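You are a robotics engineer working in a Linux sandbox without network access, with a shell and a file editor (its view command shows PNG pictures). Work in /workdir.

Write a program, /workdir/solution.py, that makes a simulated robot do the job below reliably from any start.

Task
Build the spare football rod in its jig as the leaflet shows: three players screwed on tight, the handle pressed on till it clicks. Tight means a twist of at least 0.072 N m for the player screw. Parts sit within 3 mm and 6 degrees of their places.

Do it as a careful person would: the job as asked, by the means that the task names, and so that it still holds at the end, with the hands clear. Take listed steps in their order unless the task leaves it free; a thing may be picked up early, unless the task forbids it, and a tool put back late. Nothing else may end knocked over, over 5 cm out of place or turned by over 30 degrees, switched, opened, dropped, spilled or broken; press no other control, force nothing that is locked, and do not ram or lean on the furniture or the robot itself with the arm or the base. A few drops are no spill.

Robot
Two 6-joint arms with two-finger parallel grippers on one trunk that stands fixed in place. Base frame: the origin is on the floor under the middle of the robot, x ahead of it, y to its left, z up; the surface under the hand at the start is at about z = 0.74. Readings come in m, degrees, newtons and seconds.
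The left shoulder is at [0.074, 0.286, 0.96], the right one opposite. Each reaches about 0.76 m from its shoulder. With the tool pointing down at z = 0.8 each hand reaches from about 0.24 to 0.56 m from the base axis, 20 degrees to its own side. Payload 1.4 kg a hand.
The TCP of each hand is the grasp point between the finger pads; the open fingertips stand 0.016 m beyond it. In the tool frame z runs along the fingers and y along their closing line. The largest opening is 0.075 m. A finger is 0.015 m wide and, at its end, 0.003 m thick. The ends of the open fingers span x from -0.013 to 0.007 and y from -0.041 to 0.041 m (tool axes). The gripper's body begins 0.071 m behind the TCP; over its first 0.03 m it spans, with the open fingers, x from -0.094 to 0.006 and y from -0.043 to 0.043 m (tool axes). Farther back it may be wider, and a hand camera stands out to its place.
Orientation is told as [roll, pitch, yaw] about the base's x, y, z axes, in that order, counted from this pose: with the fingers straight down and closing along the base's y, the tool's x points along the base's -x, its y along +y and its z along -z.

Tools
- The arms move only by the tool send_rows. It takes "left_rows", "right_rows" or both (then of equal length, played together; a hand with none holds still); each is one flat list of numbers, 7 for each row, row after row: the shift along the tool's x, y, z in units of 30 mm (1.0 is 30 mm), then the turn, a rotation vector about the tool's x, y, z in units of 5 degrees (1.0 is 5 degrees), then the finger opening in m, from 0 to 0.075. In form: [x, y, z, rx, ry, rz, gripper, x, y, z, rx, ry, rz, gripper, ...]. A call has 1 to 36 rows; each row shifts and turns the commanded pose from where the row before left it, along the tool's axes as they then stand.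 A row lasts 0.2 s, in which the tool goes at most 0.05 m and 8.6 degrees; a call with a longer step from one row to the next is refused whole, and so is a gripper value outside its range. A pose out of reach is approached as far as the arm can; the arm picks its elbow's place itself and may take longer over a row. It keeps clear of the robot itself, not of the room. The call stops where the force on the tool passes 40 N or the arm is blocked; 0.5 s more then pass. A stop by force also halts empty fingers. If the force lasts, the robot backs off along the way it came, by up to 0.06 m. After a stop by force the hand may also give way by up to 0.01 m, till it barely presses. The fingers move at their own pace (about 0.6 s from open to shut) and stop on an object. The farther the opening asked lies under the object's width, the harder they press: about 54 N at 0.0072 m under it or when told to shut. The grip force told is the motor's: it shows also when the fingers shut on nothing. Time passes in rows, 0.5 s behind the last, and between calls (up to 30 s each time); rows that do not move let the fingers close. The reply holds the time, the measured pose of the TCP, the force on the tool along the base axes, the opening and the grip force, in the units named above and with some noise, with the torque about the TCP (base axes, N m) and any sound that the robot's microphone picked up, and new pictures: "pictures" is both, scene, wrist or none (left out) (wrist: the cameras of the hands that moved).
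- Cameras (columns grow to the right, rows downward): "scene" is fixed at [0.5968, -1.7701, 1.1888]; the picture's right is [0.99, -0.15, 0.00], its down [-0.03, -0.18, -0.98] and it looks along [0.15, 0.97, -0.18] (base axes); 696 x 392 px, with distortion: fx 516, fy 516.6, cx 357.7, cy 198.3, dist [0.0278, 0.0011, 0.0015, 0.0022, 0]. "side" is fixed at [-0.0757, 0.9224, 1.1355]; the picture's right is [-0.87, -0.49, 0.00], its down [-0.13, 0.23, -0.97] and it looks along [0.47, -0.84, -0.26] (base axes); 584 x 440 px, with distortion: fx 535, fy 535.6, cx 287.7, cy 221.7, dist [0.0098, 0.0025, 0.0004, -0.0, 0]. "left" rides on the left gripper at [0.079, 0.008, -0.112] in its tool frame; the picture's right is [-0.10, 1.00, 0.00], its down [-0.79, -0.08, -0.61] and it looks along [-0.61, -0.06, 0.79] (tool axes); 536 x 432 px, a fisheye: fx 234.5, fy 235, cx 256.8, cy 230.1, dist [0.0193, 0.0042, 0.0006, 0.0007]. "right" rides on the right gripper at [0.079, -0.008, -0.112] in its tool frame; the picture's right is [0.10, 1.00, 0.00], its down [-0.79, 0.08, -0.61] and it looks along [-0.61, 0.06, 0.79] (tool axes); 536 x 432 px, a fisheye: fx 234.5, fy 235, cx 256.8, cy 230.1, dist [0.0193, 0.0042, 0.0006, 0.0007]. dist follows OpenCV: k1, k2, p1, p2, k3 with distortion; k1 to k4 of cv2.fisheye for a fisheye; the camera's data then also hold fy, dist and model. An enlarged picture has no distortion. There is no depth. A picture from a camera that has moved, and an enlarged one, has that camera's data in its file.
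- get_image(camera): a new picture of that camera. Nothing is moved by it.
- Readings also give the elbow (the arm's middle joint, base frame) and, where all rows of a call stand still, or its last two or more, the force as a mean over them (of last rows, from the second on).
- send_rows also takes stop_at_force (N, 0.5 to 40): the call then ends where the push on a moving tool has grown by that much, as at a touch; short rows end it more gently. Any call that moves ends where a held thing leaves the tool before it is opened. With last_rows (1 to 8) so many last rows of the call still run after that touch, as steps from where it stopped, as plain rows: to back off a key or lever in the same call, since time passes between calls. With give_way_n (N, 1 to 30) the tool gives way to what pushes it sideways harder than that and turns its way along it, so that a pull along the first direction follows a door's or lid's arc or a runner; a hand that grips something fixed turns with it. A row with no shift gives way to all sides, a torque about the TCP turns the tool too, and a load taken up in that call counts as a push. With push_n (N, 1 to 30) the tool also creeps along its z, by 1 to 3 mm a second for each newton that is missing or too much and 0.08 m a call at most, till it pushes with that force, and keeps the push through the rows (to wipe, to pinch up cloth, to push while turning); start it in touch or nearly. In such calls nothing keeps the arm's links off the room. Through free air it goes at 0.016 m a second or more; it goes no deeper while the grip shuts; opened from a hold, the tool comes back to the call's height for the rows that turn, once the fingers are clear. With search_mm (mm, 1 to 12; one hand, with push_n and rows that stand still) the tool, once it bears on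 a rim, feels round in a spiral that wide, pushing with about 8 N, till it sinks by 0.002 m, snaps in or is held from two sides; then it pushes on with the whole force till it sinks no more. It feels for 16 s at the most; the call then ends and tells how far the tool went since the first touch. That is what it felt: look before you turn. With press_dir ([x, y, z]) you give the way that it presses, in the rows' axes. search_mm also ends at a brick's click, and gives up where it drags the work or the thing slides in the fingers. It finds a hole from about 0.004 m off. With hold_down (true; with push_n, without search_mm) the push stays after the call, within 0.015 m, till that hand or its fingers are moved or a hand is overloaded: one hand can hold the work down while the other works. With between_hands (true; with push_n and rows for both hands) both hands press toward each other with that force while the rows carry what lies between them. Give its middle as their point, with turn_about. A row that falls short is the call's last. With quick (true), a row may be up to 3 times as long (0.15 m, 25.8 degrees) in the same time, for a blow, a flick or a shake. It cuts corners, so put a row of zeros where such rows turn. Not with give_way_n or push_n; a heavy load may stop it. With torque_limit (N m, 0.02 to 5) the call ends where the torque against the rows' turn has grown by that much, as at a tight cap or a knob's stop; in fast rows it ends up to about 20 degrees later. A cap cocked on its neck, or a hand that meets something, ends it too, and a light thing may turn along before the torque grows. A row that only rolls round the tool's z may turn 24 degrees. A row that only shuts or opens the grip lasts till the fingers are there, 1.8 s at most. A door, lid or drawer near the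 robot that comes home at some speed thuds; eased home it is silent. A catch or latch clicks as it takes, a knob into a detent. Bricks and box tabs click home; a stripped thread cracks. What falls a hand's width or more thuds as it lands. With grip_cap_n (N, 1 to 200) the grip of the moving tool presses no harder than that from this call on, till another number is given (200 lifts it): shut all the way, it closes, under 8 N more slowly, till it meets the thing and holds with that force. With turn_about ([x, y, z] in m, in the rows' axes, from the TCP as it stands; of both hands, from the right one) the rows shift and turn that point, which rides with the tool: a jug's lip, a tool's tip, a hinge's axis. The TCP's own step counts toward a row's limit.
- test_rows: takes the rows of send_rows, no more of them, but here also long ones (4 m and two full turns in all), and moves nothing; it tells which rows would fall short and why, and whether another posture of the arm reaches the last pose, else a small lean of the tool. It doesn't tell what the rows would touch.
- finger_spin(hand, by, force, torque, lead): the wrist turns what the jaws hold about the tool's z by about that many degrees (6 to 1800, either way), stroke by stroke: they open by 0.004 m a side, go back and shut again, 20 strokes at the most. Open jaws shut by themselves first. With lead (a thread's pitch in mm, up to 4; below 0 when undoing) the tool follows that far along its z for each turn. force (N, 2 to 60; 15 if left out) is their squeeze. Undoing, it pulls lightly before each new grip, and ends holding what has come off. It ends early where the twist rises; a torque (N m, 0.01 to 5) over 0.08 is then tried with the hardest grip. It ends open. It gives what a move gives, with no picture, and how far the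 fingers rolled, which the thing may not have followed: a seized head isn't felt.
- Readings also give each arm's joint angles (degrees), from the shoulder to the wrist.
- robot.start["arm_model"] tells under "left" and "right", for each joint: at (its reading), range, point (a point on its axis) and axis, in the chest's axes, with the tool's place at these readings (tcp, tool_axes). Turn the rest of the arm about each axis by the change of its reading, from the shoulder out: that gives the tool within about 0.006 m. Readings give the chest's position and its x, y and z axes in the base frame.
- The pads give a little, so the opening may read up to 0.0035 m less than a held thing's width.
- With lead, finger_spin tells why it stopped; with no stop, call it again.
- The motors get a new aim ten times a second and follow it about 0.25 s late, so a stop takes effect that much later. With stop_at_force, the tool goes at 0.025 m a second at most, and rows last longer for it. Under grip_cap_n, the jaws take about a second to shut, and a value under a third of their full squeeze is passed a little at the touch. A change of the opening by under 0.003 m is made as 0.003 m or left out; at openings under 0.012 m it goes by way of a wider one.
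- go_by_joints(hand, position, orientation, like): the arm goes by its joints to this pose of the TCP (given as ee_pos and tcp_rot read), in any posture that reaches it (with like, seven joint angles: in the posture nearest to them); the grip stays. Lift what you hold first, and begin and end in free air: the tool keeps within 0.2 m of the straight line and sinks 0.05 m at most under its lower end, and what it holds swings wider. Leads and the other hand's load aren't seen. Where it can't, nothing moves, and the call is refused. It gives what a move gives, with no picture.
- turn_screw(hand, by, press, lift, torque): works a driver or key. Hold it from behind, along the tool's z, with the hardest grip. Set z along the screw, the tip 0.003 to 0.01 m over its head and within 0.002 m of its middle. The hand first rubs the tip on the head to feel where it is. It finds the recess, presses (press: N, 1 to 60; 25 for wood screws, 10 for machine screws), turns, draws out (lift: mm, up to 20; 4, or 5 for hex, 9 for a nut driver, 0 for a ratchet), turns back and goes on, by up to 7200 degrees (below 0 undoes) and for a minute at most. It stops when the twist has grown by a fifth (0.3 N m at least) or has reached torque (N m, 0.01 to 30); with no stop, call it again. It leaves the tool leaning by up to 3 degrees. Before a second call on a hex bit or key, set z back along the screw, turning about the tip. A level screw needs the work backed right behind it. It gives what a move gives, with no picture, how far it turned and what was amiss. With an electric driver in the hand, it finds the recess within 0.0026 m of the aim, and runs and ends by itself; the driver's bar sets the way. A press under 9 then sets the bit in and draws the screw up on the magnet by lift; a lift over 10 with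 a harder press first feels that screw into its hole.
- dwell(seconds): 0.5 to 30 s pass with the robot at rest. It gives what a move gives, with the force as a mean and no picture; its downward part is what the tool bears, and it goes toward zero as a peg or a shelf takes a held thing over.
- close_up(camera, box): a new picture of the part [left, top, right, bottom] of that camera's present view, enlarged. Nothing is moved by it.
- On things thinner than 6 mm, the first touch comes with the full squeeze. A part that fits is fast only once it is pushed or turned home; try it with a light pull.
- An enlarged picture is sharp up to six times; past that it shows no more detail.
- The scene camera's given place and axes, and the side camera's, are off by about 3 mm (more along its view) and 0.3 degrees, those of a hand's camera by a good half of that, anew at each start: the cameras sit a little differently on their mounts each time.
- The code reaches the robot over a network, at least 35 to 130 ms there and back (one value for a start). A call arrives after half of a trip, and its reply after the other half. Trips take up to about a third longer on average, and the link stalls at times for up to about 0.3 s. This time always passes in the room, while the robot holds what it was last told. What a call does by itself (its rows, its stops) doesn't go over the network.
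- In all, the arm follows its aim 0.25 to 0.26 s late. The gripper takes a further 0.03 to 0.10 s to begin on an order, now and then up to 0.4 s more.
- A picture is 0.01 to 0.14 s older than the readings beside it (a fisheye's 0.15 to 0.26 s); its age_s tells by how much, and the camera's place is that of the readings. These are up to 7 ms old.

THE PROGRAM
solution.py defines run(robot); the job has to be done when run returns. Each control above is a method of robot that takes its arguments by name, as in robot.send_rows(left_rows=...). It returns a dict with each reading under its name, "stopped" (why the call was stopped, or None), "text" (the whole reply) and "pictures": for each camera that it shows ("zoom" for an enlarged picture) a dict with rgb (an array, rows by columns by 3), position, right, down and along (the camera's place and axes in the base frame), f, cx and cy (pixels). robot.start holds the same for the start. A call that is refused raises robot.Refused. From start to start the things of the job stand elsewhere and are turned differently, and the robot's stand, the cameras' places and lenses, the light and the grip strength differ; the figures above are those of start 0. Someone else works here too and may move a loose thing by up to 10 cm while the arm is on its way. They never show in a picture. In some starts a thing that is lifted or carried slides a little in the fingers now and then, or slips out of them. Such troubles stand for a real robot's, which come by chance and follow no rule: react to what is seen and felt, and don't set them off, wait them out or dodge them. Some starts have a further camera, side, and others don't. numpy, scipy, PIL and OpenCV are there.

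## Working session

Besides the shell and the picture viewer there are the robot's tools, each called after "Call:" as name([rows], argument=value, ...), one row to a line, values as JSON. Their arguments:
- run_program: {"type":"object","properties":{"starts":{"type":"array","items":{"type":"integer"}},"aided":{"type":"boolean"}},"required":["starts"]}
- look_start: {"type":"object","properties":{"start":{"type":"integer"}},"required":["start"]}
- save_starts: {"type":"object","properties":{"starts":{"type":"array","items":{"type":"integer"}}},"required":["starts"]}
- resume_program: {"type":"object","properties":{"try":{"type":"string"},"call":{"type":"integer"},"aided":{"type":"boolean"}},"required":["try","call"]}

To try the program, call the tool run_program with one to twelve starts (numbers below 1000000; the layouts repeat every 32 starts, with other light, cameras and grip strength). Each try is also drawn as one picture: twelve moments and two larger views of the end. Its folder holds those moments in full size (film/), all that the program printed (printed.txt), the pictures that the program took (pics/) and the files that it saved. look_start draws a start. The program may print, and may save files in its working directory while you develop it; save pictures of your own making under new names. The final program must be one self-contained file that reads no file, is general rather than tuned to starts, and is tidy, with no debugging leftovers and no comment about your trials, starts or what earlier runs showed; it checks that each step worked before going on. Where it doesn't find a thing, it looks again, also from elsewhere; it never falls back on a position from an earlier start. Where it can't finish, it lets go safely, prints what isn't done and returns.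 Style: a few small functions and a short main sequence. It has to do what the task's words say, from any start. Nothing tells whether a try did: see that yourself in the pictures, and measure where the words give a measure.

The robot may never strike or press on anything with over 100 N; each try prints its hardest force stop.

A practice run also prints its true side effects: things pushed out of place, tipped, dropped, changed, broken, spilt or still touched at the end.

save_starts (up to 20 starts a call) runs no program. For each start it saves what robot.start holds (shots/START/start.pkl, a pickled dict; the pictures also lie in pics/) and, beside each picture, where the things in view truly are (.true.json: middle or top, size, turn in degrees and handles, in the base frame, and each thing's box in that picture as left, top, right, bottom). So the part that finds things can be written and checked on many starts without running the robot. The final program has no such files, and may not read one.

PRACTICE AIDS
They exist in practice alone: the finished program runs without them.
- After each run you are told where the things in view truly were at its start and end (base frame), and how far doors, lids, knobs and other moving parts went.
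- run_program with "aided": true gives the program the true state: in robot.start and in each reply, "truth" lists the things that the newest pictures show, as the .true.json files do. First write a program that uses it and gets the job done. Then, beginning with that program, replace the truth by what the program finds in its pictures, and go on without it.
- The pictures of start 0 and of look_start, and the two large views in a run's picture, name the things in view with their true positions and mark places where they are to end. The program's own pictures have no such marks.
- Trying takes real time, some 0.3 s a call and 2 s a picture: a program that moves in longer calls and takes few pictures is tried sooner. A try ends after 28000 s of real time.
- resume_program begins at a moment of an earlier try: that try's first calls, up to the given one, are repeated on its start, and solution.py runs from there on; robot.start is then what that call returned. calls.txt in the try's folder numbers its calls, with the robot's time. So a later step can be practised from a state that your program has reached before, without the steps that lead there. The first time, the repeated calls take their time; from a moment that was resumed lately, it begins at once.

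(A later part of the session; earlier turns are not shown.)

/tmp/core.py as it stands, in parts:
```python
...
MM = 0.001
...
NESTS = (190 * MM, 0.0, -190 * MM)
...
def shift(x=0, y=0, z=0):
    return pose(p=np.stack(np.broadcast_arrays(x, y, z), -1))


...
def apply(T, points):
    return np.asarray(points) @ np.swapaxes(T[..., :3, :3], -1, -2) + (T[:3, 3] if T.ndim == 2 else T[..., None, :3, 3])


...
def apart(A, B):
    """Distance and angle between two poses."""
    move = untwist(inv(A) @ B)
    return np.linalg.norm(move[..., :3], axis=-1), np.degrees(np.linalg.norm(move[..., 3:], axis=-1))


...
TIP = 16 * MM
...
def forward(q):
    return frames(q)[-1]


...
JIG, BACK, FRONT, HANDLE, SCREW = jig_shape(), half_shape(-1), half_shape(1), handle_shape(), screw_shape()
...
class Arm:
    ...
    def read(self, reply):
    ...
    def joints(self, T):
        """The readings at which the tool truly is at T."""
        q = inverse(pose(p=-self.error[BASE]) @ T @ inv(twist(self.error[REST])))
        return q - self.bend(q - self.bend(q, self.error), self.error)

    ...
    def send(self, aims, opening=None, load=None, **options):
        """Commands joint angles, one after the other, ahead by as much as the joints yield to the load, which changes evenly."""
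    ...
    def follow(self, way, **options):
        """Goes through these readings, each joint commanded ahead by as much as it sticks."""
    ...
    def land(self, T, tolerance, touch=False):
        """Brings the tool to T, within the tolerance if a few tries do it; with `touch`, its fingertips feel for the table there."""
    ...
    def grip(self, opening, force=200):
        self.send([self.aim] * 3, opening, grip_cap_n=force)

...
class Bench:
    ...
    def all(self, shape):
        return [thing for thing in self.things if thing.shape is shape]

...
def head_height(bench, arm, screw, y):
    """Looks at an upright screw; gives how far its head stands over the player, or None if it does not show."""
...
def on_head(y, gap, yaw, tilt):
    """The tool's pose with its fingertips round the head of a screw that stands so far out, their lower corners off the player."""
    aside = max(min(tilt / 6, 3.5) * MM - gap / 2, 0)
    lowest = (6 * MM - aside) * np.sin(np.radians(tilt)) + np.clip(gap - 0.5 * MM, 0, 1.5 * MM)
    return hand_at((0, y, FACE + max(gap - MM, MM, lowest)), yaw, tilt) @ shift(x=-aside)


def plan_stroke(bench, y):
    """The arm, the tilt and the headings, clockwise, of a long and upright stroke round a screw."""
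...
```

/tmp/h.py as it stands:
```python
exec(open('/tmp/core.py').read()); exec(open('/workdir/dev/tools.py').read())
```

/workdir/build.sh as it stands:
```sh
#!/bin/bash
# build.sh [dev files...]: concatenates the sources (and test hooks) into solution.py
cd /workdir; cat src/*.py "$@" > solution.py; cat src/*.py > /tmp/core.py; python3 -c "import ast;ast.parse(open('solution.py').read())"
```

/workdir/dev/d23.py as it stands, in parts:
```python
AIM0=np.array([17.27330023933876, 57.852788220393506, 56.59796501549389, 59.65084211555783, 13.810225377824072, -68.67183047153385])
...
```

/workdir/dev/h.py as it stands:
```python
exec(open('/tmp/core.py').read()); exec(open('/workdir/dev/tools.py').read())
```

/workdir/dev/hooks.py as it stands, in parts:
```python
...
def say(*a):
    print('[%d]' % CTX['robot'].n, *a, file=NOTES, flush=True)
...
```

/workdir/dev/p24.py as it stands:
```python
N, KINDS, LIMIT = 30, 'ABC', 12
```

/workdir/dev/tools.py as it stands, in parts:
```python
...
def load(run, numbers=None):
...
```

Call:
resume_program(try="047_start26", call=763, aided=true)

```text
start 26: the program ran to its end; ended at 2042 s after 308 calls; force stops 0; side effects: none; picture: runs/049_start26/film.png
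truly, at the start (base frame, m): drilled steel rod middle [0.698, 0.098, 0.762], turned 90.0 degrees; player back half middle [0.376, 0.277, 0.749], turned -11.0 degrees; player front half middle [0.412, -0.048, 0.747], turned -41.0 degrees; player back half middle [0.397, 0.13, 0.749], turned -82.0 degrees; player front half middle [0.379, -0.203, 0.747], turned -105.0 degrees; player back half middle [0.395, 0.062, 0.749], turned 97.0 degrees; player front half middle [0.416, -0.388, 0.747], turned -75.0 degrees; player screw middle [0.721, -0.234, 0.743], turned -33.0 degrees; player screw middle [0.378, -0.334, 0.743], turned -47.0 degrees; player screw middle [0.433, -0.156, 0.743], turned -147.0 degrees; rod handle middle [0.617, -0.319, 0.756], turned -91.0 degrees; screw block middle [0.485, -0.29, 0.75], turned -90.0 degrees; cross screwdriver middle [0.542, 0.417, 0.755], turned 25.0 degrees; electric cross screwdriver middle [0.6, -0.441, 0.899], turned 0.0 degrees; way bar (green end pushed in: it drives in; red: o middle [0.6, -0.446, 0.848], slid to 0.005 (shut -0.005, open 0.005); electric cross screwdriver shaft middle [0.6, -0.44, 0.795], turned to -0.0 degrees (shut 0.0, open 360.0)
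truly, at the end (base frame, m): drilled steel rod middle [0.545, 0.01, 0.784], turned 5.0 degrees; player back half middle [0.525, 0.04, 0.779], turned -90.0 degrees; player front half middle [0.526, 0.23, 0.791], turned -90.0 degrees; player back half middle [0.525, 0.23, 0.779], turned -90.0 degrees; player front half middle [0.525, -0.151, 0.791], turned -90.0 degrees; player back half middle [0.525, -0.15, 0.779], turned -90.0 degrees; player front half middle [0.525, 0.04, 0.791], turned -90.0 degrees; player screw middle [0.545, 0.23, 0.786], turned -54.0 degrees; player screw middle [0.545, -0.15, 0.791], turned -141.0 degrees; rod handle middle [0.617, -0.319, 0.756], turned -91.0 degrees; screw block middle [0.485, -0.29, 0.75], turned -90.0 degrees; tool block middle [0.6, -0.44, 0.775], turned 0.0 degrees; way bar (green end pushed in: it drives in; red: o middle [0.6, -0.446, 0.848], slid to 0.005 (shut -0.005, open 0.005); electric cross screwdriver middle [0.6, -0.441, 0.899], turned 0.0 degrees; rod rest middle [0.696, 0.099, 0.751], turned -90.0 degrees; spare rod leaflet middle [0.849, 0.019, 0.873], turned -87.0 degrees
truly, parts that move: way bar (green end pushed in: it drives in; red: o slides from -5 (shut) to 5 (open) mm: 5 at the start, 5 to 5 on the way, 5 at the end; electric cross screwdriver shaft turns from 0 (shut) to 360 (open) degrees: -0 at the start, -0 to -0 on the way, -0 at the end
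```

```bash
cd /workdir; grep -E "RES|OTHER|Trace|Error" runs/049_start26/notes.txt | cut -c1-190
```

```text
[762] RES A ok True [ 0.2 -2.3 -1.4] [-4.1, -1.9, 3.3]
[763] RES A ok False [-0.9  1.6 -1. ] [-6.2, -0.8, 2.3]
[772] RES B ok True [-0.8 -0.1 -1. ] [-5.3, -1.7, 1.8]
[773] RES B ok False [-1.   0.8 -0.6] [-3.7, -0.1, 1.9]
[778] RES C ok True [ 0.1 -0.7 -1.1] [-6.0, -2.3, 1.3]
[779] RES C ok False [-0.5  1.4 -0.8] [-8.2, -2.1, 2.4]
[788] RES A ok True [ 0.  -1.6 -0.7] [-4.0, -2.2, 2.5]
[789] RES A ok False [-0.4  0.4 -0.5] [-5.2, -0.1, 2.1]
[796] RES B ok True [-0.9 -0.5 -0.9] [-8.2, -2.3, 2.2]
[797] RES B ok False [-0.6 -0.1 -0.2] [-1.2, 0.4, 1.2]
[806] RES C ok True [-0.2 -1.8 -1. ] [-7.6, -2.9, 2.7]
[807] RES C ok False [-0.8  1.4 -0.7] [-5.3, -0.8, 2.0]
[823] RES A ok True [-0.8  0.2 -1.1] [-7.7, -2.7, 2.0]
[824] RES A ok False [-0.9  1.2 -0.5] [-4.0, -0.4, 3.1]
[831] RES B ok True [-0.1 -1.7 -1.2] [-8.2, -1.3, 2.5]
[832] RES B ok False [ 0.   0.6 -0.4] [3.7, 1.3, 5.1]
[841] RES C ok True [-0.7 -1.  -1.3] [-6.9, -2.9, 1.9]
[842] RES C ok False [-0.9  0.4 -0.6] [-4.7, -0.9, 1.6]
[849] RES A ok True [-0.1  0.4 -0.6] [-3.2, -1.8, 3.4]
[850] RES A ok False [-0.7  0.2 -0.4] [-5.5, -1.1, 2.2]
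[861] RES B ok True [-0.6 -1.4 -0.8] [-0.2, -0.5, 2.0]
[862] RES B ok False [-1.3  0.7 -0.6] [-7.8, -2.8, 2.3]
[871] RES C ok True [ 0.8 -3.  -0.9] [-2.4, -1.3, 2.6]
[872] RES C ok False [-0.5  1.2 -0.7] [-2.2, -1.3, 2.5]
[880] RES A ok True [ 1.6 -3.5 -0.5] [1.3, 0.1, 3.1]
[881] RES A ok False [-0.2  1.6 -0.6] [-3.7, -0.1, 2.6]
[890] RES B ok True [ 0.2 -1.9 -0.9] [-4.2, -2.5, 0.5]
[891] RES B ok False [-0.5  0.5 -0.9] [-5.5, -1.3, 2.2]
[902] RES C ok True [-0.3 -1.8 -1. ] [-4.2, -1.3, 1.7]
[903] RES C ok False [-1.4  2.2 -1. ] [-8.0, -1.5, 2.3]
[910] RES A ok True [-0.1 -0.8 -1. ] [-5.6, -3.6, 1.5]
[911] RES A ok False [-0.4 -0.4 -0.8] [-8.5, -1.7, 2.7]
[916] RES B ok True [-0.2 -2.2 -1.2] [-5.4, -2.5, 1.1]
[917] RES B ok False [-0.8 -0.2 -1. ] [-6.9, -1.9, 1.3]
[926] RES C ok True [ 0.3 -1.8 -1.3] [-8.0, -3.0, 2.6]
[927] RES C ok False [-0.1  0.9 -0.4] [-1.3, -0.1, 3.6]
[937] RES A ok True [ 0.4 -3.7 -1.5] [3.2, 0.1, 4.3]
[938] RES A ok False [-1.2  1.8 -1.4] [-0.1, 0.0, 2.6]
[945] RES B ok True [-0.2 -1.8 -0.8] [-6.2, -1.7, 2.3]
[946] RES B ok False [-0.4  0.5 -0.4] [-4.7, -1.4, 3.2]
[961] RES C ok True [ 0.3 -3.2 -1.2] [-5.9, -3.0, 1.8]
[962] RES C ok False [-0.9  1.  -0.7] [-5.8, -1.8, 1.9]
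[971] RES A ok True [-0.3 -1.7 -0.9] [-3.9, -1.5, 2.0]
[972] RES A ok False [-0.7  0.3 -0.6] [-2.8, 0.1, 1.5]
[979] RES B ok True [ 0.  -2.  -0.8] [-3.4, -0.9, 3.2]
[980] RES B ok False [-1.1  0.9 -0.5] [-5.3, -0.8, 1.8]
[989] RES C ok True [-0.2 -1.  -1.1] [-8.2, -2.6, 2.0]
[990] RES C ok False [-0.4  0.6 -0.2] [-2.0, -0.8, 2.3]
[1006] RES A ok True [ 0.5 -2.2 -0.8] [-7.3, -2.7, 2.2]
[1007] RES A ok False [-0.   1.8 -0.2] [-0.7, 0.7, 3.0]
[1018] RES B ok True [-0.  -1.2 -1. ] [-7.5, -3.1, 1.1]
[1019] RES B ok False [-0.8  0.6 -0.7] [-7.4, -1.0, 1.0]
[1026] RES C ok True [ 0.  -1.1 -1. ] [-6.7, -2.9, 1.3]
[1027] RES C ok False [-0.4  0.6 -0.7] [-7.8, -2.0, 1.5]
[1034] RES A ok True [-0.6  0.5 -0.9] [-8.3, -3.2, 2.6]
[1035] RES A ok False [-0.6 -0.1 -0.6] [-5.0, 0.0, 1.9]
[1046] RES B ok True [-0.2 -2.3 -0.8] [-3.0, -1.0, 2.3]
[1047] RES B ok False [-1.3  0.7 -0.8] [-7.1, -1.7, 0.7]
[1056] RES C ok True [ 0.3 -2.1 -0.7] [1.3, 0.7, 2.7]
[1057] RES C ok False [-1.1  1.1 -0.9] [-8.3, -1.6, 2.1]
```

```bash
cd /workdir; cat > /tmp/t2.py <<'E'
exec(open('/workdir/dev/h.py').read())
np.set_printoptions(precision=1,suppress=True,linewidth=220)
for run,n,row in (('047_start26',765,18),('047_start25',1325,14),('047_start30',644,29),('047_start78',920,21),('038_start10',800,14),('038_start10',869,17),('042_start51',956,12)):
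    M=pickle.load(open(f'/workdir/runs/{run}/moves.pkl','rb'))
    m=[m for m in M if m['n']==n][0]
    P=np.array([(forward(a)@shift(z=TIP))[:3,3] for a in m['aims']])*1000
    d=np.diff(P,axis=0)
    print(run,'stop in row',row,'steps>2mm:',[(k+2,d[k].round(1).tolist()) for k in range(len(d)) if np.linalg.norm(d[k])>2])
E
python3 /tmp/t2.py
```

```text
047_start26 stop in row 18 steps>2mm: [(6, [-2.0, 7.6, 0.1]), (16, [-2.3, -0.9, -0.4]), (17, [1.1, 0.2, -8.7])]
047_start25 stop in row 14 steps>2mm: [(12, [-1.9, 0.5, -9.5])]
047_start30 stop in row 29 steps>2mm: [(2, [0.6, -2.8, 0.1]), (4, [-5.2, -1.3, -3.5]), (16, [-3.1, -0.6, 0.2]), (28, [4.9, 1.0, 3.4])]
047_start78 stop in row 21 steps>2mm: [(15, [1.7, -1.2, 4.1]), (16, [-4.0, 2.0, -13.0])]
038_start10 stop in row 14 steps>2mm: [(16, [2.5, 0.8, 4.1]), (17, [-3.4, -1.8, -13.9])]
038_start10 stop in row 17 steps>2mm: [(16, [2.5, 0.8, 4.1]), (17, [-3.5, -1.8, -13.9])]
042_start51 stop in row 12 steps>2mm: [(13, [-1.2, -1.1, -9.6])]
```

```bash
cd /workdir; cat > /tmp/t3.py <<'E'
exec(open('/workdir/dev/h.py').read())
import os,re
np.set_printoptions(precision=1,suppress=True,linewidth=220)
rows=[]
for run in sorted(os.listdir('/workdir/runs')):
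    if run[:3] not in sys.argv[1].split(','): continue
    M = pickle.load(open(f'/workdir/runs/{run}/moves.pkl', 'rb'))
    N = {m['n']:i for i,m in enumerate(M)}
    for l in open(f'/workdir/runs/{run}/notes.txt'):
        g=re.match(r'\[(\d+)\] STROKE (\w+) (\d+) \S+ \S+ gap (\S+)',l)
        if not g or int(g[1]) not in N: continue
        i=N[int(g[1])]; b=M[i]; a=M[i-1]; c=M[i-2]
        if len(a['aims'])!=3: continue
        low=lambda m: apply(m['tool'],[(s*0.006,0,TIP) for s in (1,-1)])[:,2].min()*1000-14
        rows.append((int(g[3]),float(g[4]),low(c),low(a),low(b),b['width']*1000,len(b['aims']),a['width']*1000))
R=np.array(rows)
for tl in ((10,10),(15,20),(25,35)):
  for lo,hi in ((-1,0.5),(0.5,1.2),(1.2,2),(2,3),(3,4),(4,9)):
    m=(R[:,0]>=tl[0])&(R[:,0]<=tl[1])&(R[:,1]>=lo)&(R[:,1]<hi)
    if m.sum()>2: print('tilt',tl,'gap',lo,hi,'n',m.sum(),'landed',np.percentile(R[m,2],(10,50,90)),'gripped',np.percentile(R[m,3],(10,50,90)),'end',np.percentile(R[m,4],(10,50,90)),'popped',(R[m,5]<5).sum())
E
python3 /tmp/t3.py 047; python3 /tmp/t3.py 039,042; grep -n "^SCREW\|def screw\|def finger\|def front\|def half" -A14 src/c_shapes.py | head -120
```

```text
tilt (10, 10) gap -1 0.5 n 77 landed [-0.3  0.2  1. ] gripped [-0.2  0.2  0.7] end [-0.5  0.2  1. ] popped 0
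tilt (10, 10) gap 0.5 1.2 n 83 landed [-0.1  0.5  1.2] gripped [-0.1  0.4  0.9] end [-0.4  0.4  1.1] popped 0
tilt (10, 10) gap 1.2 2 n 82 landed [0.6 1.2 1.8] gripped [0.3 0.8 1.4] end [-0.3  0.5  1.1] popped 0
tilt (10, 10) gap 2 3 n 67 landed [0.7 1.4 2.1] gripped [0.3 1.1 1.5] end [-0.1  0.7  1.4] popped 0
tilt (10, 10) gap 3 4 n 71 landed [1.  1.7 2.2] gripped [0.7 1.3 1.9] end [0.1 0.9 1.6] popped 0
tilt (10, 10) gap 4 9 n 51 landed [2.  2.7 3.4] gripped [1.2 2.2 3. ] end [0.7 1.5 2.5] popped 0
tilt (15, 20) gap -1 0.5 n 68 landed [-0.   0.5  1. ] gripped [0.  0.5 0.9] end [0.  0.8 1.6] popped 3
tilt (15, 20) gap 0.5 1.2 n 24 landed [0.  0.6 1. ] gripped [0.  0.6 0.9] end [-0.9 -0.1  0.3] popped 0
tilt (15, 20) gap 1.2 2 n 22 landed [0.3 0.8 1.8] gripped [0.2 0.9 1.3] end [-0.9  0.   1. ] popped 0
tilt (15, 20) gap 2 3 n 23 landed [0.6 1.4 2.2] gripped [0.5 0.9 1.8] end [-0.3  0.3  1. ] popped 0
tilt (15, 20) gap 3 4 n 21 landed [0.7 1.5 2.3] gripped [0.7 1.  1.7] end [-0.4  0.5  0.9] popped 0
tilt (15, 20) gap 4 9 n 13 landed [1.1 1.5 1.8] gripped [0.8 1.1 1.7] end [0.2 0.5 1.2] popped 0
tilt (25, 35) gap -1 0.5 n 30 landed [0.2 0.6 0.9] gripped [0.2 0.6 1.1] end [0.3 0.7 1.6] popped 1
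tilt (25, 35) gap 0.5 1.2 n 24 landed [0.4 0.7 1.1] gripped [0.4 0.7 1. ] end [-0.3  0.4  1.2] popped 0
tilt (25, 35) gap 1.2 2 n 13 landed [0.6 0.8 2. ] gripped [0.5 0.9 1. ] end [-0.4  0.4  0.8] popped 0
tilt (25, 35) gap 2 3 n 20 landed [0.6 1.3 2.1] gripped [0.7 1.  1.9] end [-0.2  0.7  1.6] popped 0
tilt (25, 35) gap 3 4 n 17 landed [0.9 1.5 2.3] gripped [0.8 1.  1.9] end [0.1 0.6 1.3] popped 0
tilt (25, 35) gap 4 9 n 14 landed [0.8 1.4 2.1] gripped [1.  1.1 1.6] end [0.4 0.9 1.5] popped 0
tilt (10, 10) gap -1 0.5 n 131 landed [-0.2  0.4  1. ] gripped [-0.3  0.4  0.9] end [0.2 0.9 1.4] popped 0
tilt (10, 10) gap 0.5 1.2 n 125 landed [-0.2  0.3  0.9] gripped [-0.4  0.4  1. ] end [0.  0.7 1.3] popped 0
tilt (10, 10) gap 1.2 2 n 108 landed [-0.3  0.3  0.8] gripped [-0.2  0.3  0.9] end [-0.1  0.7  1.8] popped 0
tilt (10, 10) gap 2 3 n 112 landed [-0.1  0.7  1.4] gripped [-0.1  0.5  1.1] end [-0.2  1.   2.9] popped 0
tilt (10, 10) gap 3 4 n 110 landed [0.7 1.4 2.3] gripped [0.4 1.  2. ] end [0.4 1.5 3.2] popped 0
tilt (10, 10) gap 4 9 n 93 landed [1.7 2.6 3.5] gripped [1.2 2.1 2.9] end [1.2 2.4 4.4] popped 0
tilt (15, 20) gap -1 0.5 n 45 landed [-0.1  0.5  1. ] gripped [-0.3  0.7  1.1] end [0.1 1.3 1.9] popped 0
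tilt (15, 20) gap 0.5 1.2 n 15 landed [-0.3  0.4  0.9] gripped [-0.1  0.6  0.9] end [-0.4  0.3  0.7] popped 0
tilt (15, 20) gap 1.2 2 n 21 landed [-0.3  0.5  0.7] gripped [-0.1  0.6  0.9] end [-0.2  0.5  1. ] popped 0
tilt (15, 20) gap 2 3 n 20 landed [-0.1  0.5  0.8] gripped [-0.   0.4  0.9] end [-0.3  0.6  1.1] popped 0
tilt (15, 20) gap 3 4 n 24 landed [0.5 0.8 1.2] gripped [0.2 0.9 1.2] end [0.2 0.7 1.2] popped 0
tilt (15, 20) gap 4 9 n 13 landed [0.6 1.1 1.9] gripped [0.5 0.9 1.5] end [0.3 1.  1.8] popped 0
tilt (25, 35) gap -1 0.5 n 15 landed [-0.3  0.2  0.8] gripped [-0.1  0.4  0.7] end [0.2 0.8 1.5] popped 0
tilt (25, 35) gap 0.5 1.2 n 15 landed [-0.1  0.4  0.8] gripped [-0.   0.6  0.8] end [0.1 0.8 1.1] popped 0
tilt (25, 35) gap 1.2 2 n 10 landed [0.1 0.2 0.6] gripped [0.1 0.4 0.8] end [0.1 0.7 1.2] popped 0
tilt (25, 35) gap 2 3 n 10 landed [0.  0.3 0.7] gripped [0.1 0.5 1. ] end [0.2 0.6 0.9] popped 0
tilt (25, 35) gap 3 4 n 12 landed [0.5 0.8 1.1] gripped [0.3 1.  1.2] end [0.4 0.9 1.4] popped 0
21:def half_shape(up):
22-    """A player's front (up = 1) or back (-1) half, from the rod's line on its parting face, head to x."""
23-    shape, top = Shape(), up * 14
24-    shape.box((-76, -10.9, 0), (-61.4, 10.9, up * 8), 0.2, DARK)
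25-    shape.box((-61.4, -7.75, 0), (-37.1, 7.75, up * 6.6), 1.4, BLUE)
26-    shape.box((-37.1, -12.5, 0), (-22.2, 12.5, up * 10.5), 1.7, LIGHT)
27-    shape.solid((-22.2, -15, up * 8.2), (17, 15, top))
28-    shape.solid((17, -8, 0), (34, 8, up * 7))
29-    for x, out in ((-22.2, -X), (17, X)):
30-        groove = out[0] * 8.2
31-        shape.solid((x, -15, 0), (groove, 15, top))
32-        shape.edge((x, -15, 0), (x, 15, 0), out, -up * Z, 0, BLUE)
33-        shape.edge((x, -15, top), (x, 15, top), out, up * Z, 0, BLUE)
34-        shape.edge((groove, -15, 0), (groove, 15, 0), -out, -up * Z)
35-        for side in (1, -1):
--
111:def screw_shape():
112-    """A screw, from the top of its head, with the tip to x."""
113-    shape = Shape(1)
114-    shape.tube((1, 0, 0), (4, 0, 0), 4.45, ANY, 0.5)
115-    shape.tube((4.5, 0, 0), (30.3, 0, 0), 2.4, ANY, 0.7)
116-    for x, radius, normal, tone in ((0, 3.4, -X, ANY), (4, 4.45, X, ANY), (31, 1.85, X, STEEL)):
117-        shape.ring((x, 0, 0), radius, normal, tone, 24)
118-    shape.solid((0.3, -3.3, -3.3), (3.9, 3.3, 3.3))
119-    shape.solid((4, -1.8, -1.8), (30.8, 1.8, 1.8))
120-    return shape
121-
122-
123-def block_shape(*boxes, tone=WARM):
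124-    shape = Shape(4)
125-    for low, high in boxes:
--
145:SCREW_BLOCK = block_shape(((-20, -50, -20), (20, 50, 0)))
146-TOOL_BLOCK = block_shape(((-52, -35, -70), (52, 35, 0)))
147-TOOL_BLOCK.solid((-23, -23, 0), (23, 23, 162))
148:SCREWDRIVER = block_shape(((-50, -17, -15), (55, 17, 17)), ((55, -7, -15), (160, 7, 4)))
149-LEAFLET = block_shape(*(((20 * k, -222, 0), (200, 222, 35 * k + 25)) for k in range(8)))
150-UNSEEN = block_shape(((-300, -750, 0), (250, 650, 40)), ((230, -750, 0), (400, 650, 270)), ((0, -560, 0), (130, -400, 235)))
151-FINGER = np.array([(x, y, z) for z, back, thick in ((16, -6, 3), (-12, -34, 6.5), (-35, -63, 15), (-44, -94, 19), (-71, -94, 30))
152-                   for x in (6, back) for y in (0, thick)]) * MM
153-PALM = np.array(list(itertools.product((-94, 6), (-62, 62), (-71, -130)))) * MM
154-CAMERA = np.array([79, 0, -112]) * MM
155-
156-
157-def grid(low, high, step):
158-    """Points on the faces of a box."""
159-    points = np.array(list(itertools.product(*(np.linspace(a, b, int(np.ceil((b - a) / step)) + 1) for a, b in zip(low, high)))))
160-    return points[(np.isclose(points, low) | np.isclose(points, high)).any(1)]
161-
162-
163:def finger_skin(heights):
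164-    back, thick = (np.interp(-np.array(heights) * MM, -FINGER[3::4, 2], FINGER[3::4, k]) for k in (0, 1))
165-    return np.array([(x, y, z * MM) for z, b, t in zip(heights, back, thick) for x in np.linspace(6 * MM, b, 4) for y in (0, t)])
166-
167-
168-BLADE, SHANK = finger_skin((16, 13, 10, 6, 2, -3, -8, -14)), finger_skin((-21, -28, -35, -40, -44, -55, -66))
169-WRIST = np.vstack([grid((-0.094, -0.048, -0.105), (0.006, 0.048, -0.071), 0.034), grid((-0.08, -0.038, -0.2), (-0.008, 0.038, -0.13), 0.038),
170-                   CAMERA + grid((-0.012, -0.02, -0.012), (0.012, 0.02, 0.012), 0.024), CAMERA - (0.04, 0, 0)])
171-FOREARM = grid((-0.095, -0.039, 0.07), (-0.025, 0.039, 0.28), 0.04)
172-WRIST_MOTOR = grid((-0.1, -0.033, 0.04), (0.038, 0.033, 0.11), 0.047)
173-
174-
175:def finger(side, opening, points=FINGER):
176-    return (points + opening / 2 * Y) * (1, side, 1)
```

```bash
cd /workdir; cat > dev/e25.py <<'E'

def experiment(bench):
    arm = bench.arms[1]; y = NESTS[2]
    arm.read(arm.robot.start); arm.command = forward(AIM0); arm.aim = AIM0; arm.opening = 5.5 * MM
    screw = min(bench.all(SCREW), key=lambda screw: abs(screw.T[1, 3] - y))
    _, tilt, yaws = plan_stroke(bench, y)
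    arm.wide, gap, tilt = 20 * MM, 4.0 * MM, 20
    yaws = yaws[3:-3]
    arm.grip(arm.wide)
    arm.follow(arm.joints(shift(z=0.012) @ on_head(y, gap, yaws[:1], tilt)))
    for n in range(N):
        name, up, opening, fz = KINDS[n % len(KINDS)]
        way = lambda yaws: arm.joints(shift(z=up * MM) @ on_head(y, gap, yaws, tilt))
        if n % 4 == 0: head_height(bench, arm, screw, y)
        try:
            arm.land(shift(z=up * MM) @ on_head(y, gap, yaws[0], tilt), 1.5 * MM)
            arm.grip(opening * MM)
            low = lambda: round(apply(arm.tool, [(s * 0.006, 0, TIP) for s in (1, -1)])[:, 2].min() * 1000 - 14, 1)
            for part in (yaws[1:], yaws[-2::-1]) * 2:
                before = low()
                try:
                    arm.load = np.array([fz * Z, TIP * Z])
                    arm.follow(way(part), stop_at_force=LIMIT)
                    say('RES', name, 'ok', part[0] > part[-1], before, low(), arm.width, arm.reply['right_force'])
                except Trouble as e:
                    say('RES', name, 'stop', part[0] > part[-1], before, low(), arm.width, e)
                    k = np.argmin(apart(on_head(y, gap, yaws, tilt), arm.tool)[1])
                    arm.load = np.array([-3 * Z, TIP * Z])
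                    arm.send(way(yaws[k::-1]))
                    break
        except Trouble as e:
            say('OTHER', e)
        arm.load = np.zeros((2, 3))
        arm.grip(arm.wide)
        arm.follow(arm.joints(shift(z=0.012) @ on_head(y, gap, yaws[:1], tilt)))
E
echo "N, LIMIT, KINDS = 24, 20, [('press', -1.5, 5.5, -9), ('hard', 1.5, 0, -2), ('lift', 1, 5.5, 3), ('hardpress', -1.5, 0, -9)]" > dev/p25.py
./build.sh dev/hooks.py dev/state.py dev/d23.py dev/p25.py dev/e25.py
```

```text
(no output)
```

Call:
resume_program(try="047_start26", call=763, aided=true)

```text
start 26: the program ran to its end; ended at 2130 s after 303 calls; force stops 0; side effects: none; picture: runs/050_start26/film.png
truly, at the start (base frame, m): drilled steel rod middle [0.698, 0.098, 0.762], turned 90.0 degrees; player back half middle [0.376, 0.277, 0.749], turned -11.0 degrees; player front half middle [0.412, -0.048, 0.747], turned -41.0 degrees; player back half middle [0.397, 0.13, 0.749], turned -82.0 degrees; player front half middle [0.379, -0.203, 0.747], turned -105.0 degrees; player back half middle [0.395, 0.062, 0.749], turned 97.0 degrees; player front half middle [0.416, -0.388, 0.747], turned -75.0 degrees; player screw middle [0.721, -0.234, 0.743], turned -33.0 degrees; player screw middle [0.378, -0.334, 0.743], turned -47.0 degrees; player screw middle [0.433, -0.156, 0.743], turned -147.0 degrees; rod handle middle [0.617, -0.319, 0.756], turned -91.0 degrees; screw block middle [0.485, -0.29, 0.75], turned -90.0 degrees; cross screwdriver middle [0.542, 0.417, 0.755], turned 25.0 degrees; electric cross screwdriver middle [0.6, -0.441, 0.899], turned 0.0 degrees; way bar (green end pushed in: it drives in; red: o middle [0.6, -0.446, 0.848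], slid to 0.005 (shut -0.005, open 0.005); electric cross screwdriver shaft middle [0.6, -0.44, 0.795], turned to -0.0 degrees (shut 0.0, open 360.0)
truly, at the end (base frame, m): drilled steel rod middle [0.547, 0.01, 0.787], turned -33.0 degrees; player back half middle [0.526, 0.04, 0.779], turned -90.0 degrees; player front half middle [0.525, 0.23, 0.791], turned -90.0 degrees; player back half middle [0.524, 0.23, 0.779], turned -90.0 degrees; player front half middle [0.529, -0.15, 0.794], turned -89.0 degrees; player back half middle [0.529, -0.15, 0.782], turned -90.0 degrees; player front half middle [0.526, 0.041, 0.793], turned -90.0 degrees; player screw middle [0.544, 0.23, 0.787], turned -54.0 degrees; player screw middle [0.548, -0.15, 0.795], turned 60.0 degrees; rod handle middle [0.617, -0.319, 0.756], turned -91.0 degrees; screw block middle [0.485, -0.29, 0.75], turned -90.0 degrees; tool block middle [0.6, -0.44, 0.775], turned 0.0 degrees; way bar (green end pushed in: it drives in; red: o middle [0.6, -0.446, 0.848], slid to 0.005 (shut -0.005, open 0.005); electric cross screwdriver middle [0.6, -0.441, 0.899], turned 0.0 degrees; rod rest middle [0.696, 0.099, 0.751], turned -90.0 degrees; spare rod leaflet middle [0.849, 0.019, 0.873], turned -87.0 degrees
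truly, parts that move: way bar (green end pushed in: it drives in; red: o slides from -5 (shut) to 5 (open) mm: 5 at the start, 5 to 5 on the way, 5 at the end; electric cross screwdriver shaft turns from 0 (shut) to 360 (open) degrees: -0 at the start, -0 to -0 on the way, -0 at the end
```

```bash
cd /workdir; for k in press hard lift hardpress; do echo "== $k"; grep -E "RES $k ok" runs/050_start26/notes.txt | awk '{printf "%s>%s ", $6,$7}'; echo; done;  grep -E "RES \w+ stop|OTHER|Trace|Error" runs/050_start26/notes.txt | cut -c1-190
```

```text
== press
0.3>-2.1 -2.1>-2.3 -2.3>-1.9 -1.9>-2.1 -0.1>-1.6 -1.6>-1.8 -1.8>-1.6 -1.6>-1.6 -0.6>-2.7 -2.7>-2.3 -2.3>-2.3 -2.3>-2.6 -0.2>-2.6 -2.6>-2.5 -2.5>-2.5 -2.5>-2.6 0.3>-1.8 -1.8>-1.7 -1.7>-1.8 -1.8>-1.7 0.6>-2.2 -2.2>-1.9 -1.9>-1.9 -1.9>-2.0 
== hard
2.9>2.6 2.6>2.5 2.5>2.5 2.5>2.6 3.0>2.6 2.6>2.5 2.5>2.7 2.7>2.8 2.8>2.2 2.2>2.3 2.3>2.6 2.6>2.5 2.9>2.7 2.7>2.5 2.5>2.3 2.3>2.6 3.0>2.6 2.6>2.4 2.4>2.9 2.9>2.6 2.8>2.4 2.4>2.6 2.6>2.5 2.5>2.5 
== lift
2.3>5.8 5.8>5.1 5.1>5.5 5.5>5.0 2.4>6.2 6.2>5.4 5.4>4.7 4.7>5.0 3.4>12.5 12.5>12.8 12.8>6.1 6.1>14.0 3.1>12.7 12.7>5.6 5.6>13.1 13.1>12.6 3.4>13.0 13.0>13.3 13.3>5.8 5.8>14.2 2.6>13.0 13.0>13.1 13.1>5.4 5.4>12.3 
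== hardpress
0.2>-1.9 -1.9>-2.2 -2.2>-1.9 -1.9>-1.8 -0.0>-2.0 -2.0>-1.8 -1.8>-1.8 -1.8>-1.9 0.2>-2.4 -2.4>-2.4 -2.4>-2.0 -2.0>-2.3 -0.4>-2.6 -2.6>-2.4 -2.4>-2.4 -2.4>-2.5 -0.1>-2.3 -2.3>-2.4 -2.4>-2.4 -2.4>-2.5 -0.2>1.9 1.9>1.6 1.6>1.4 1.4>1.3 
```

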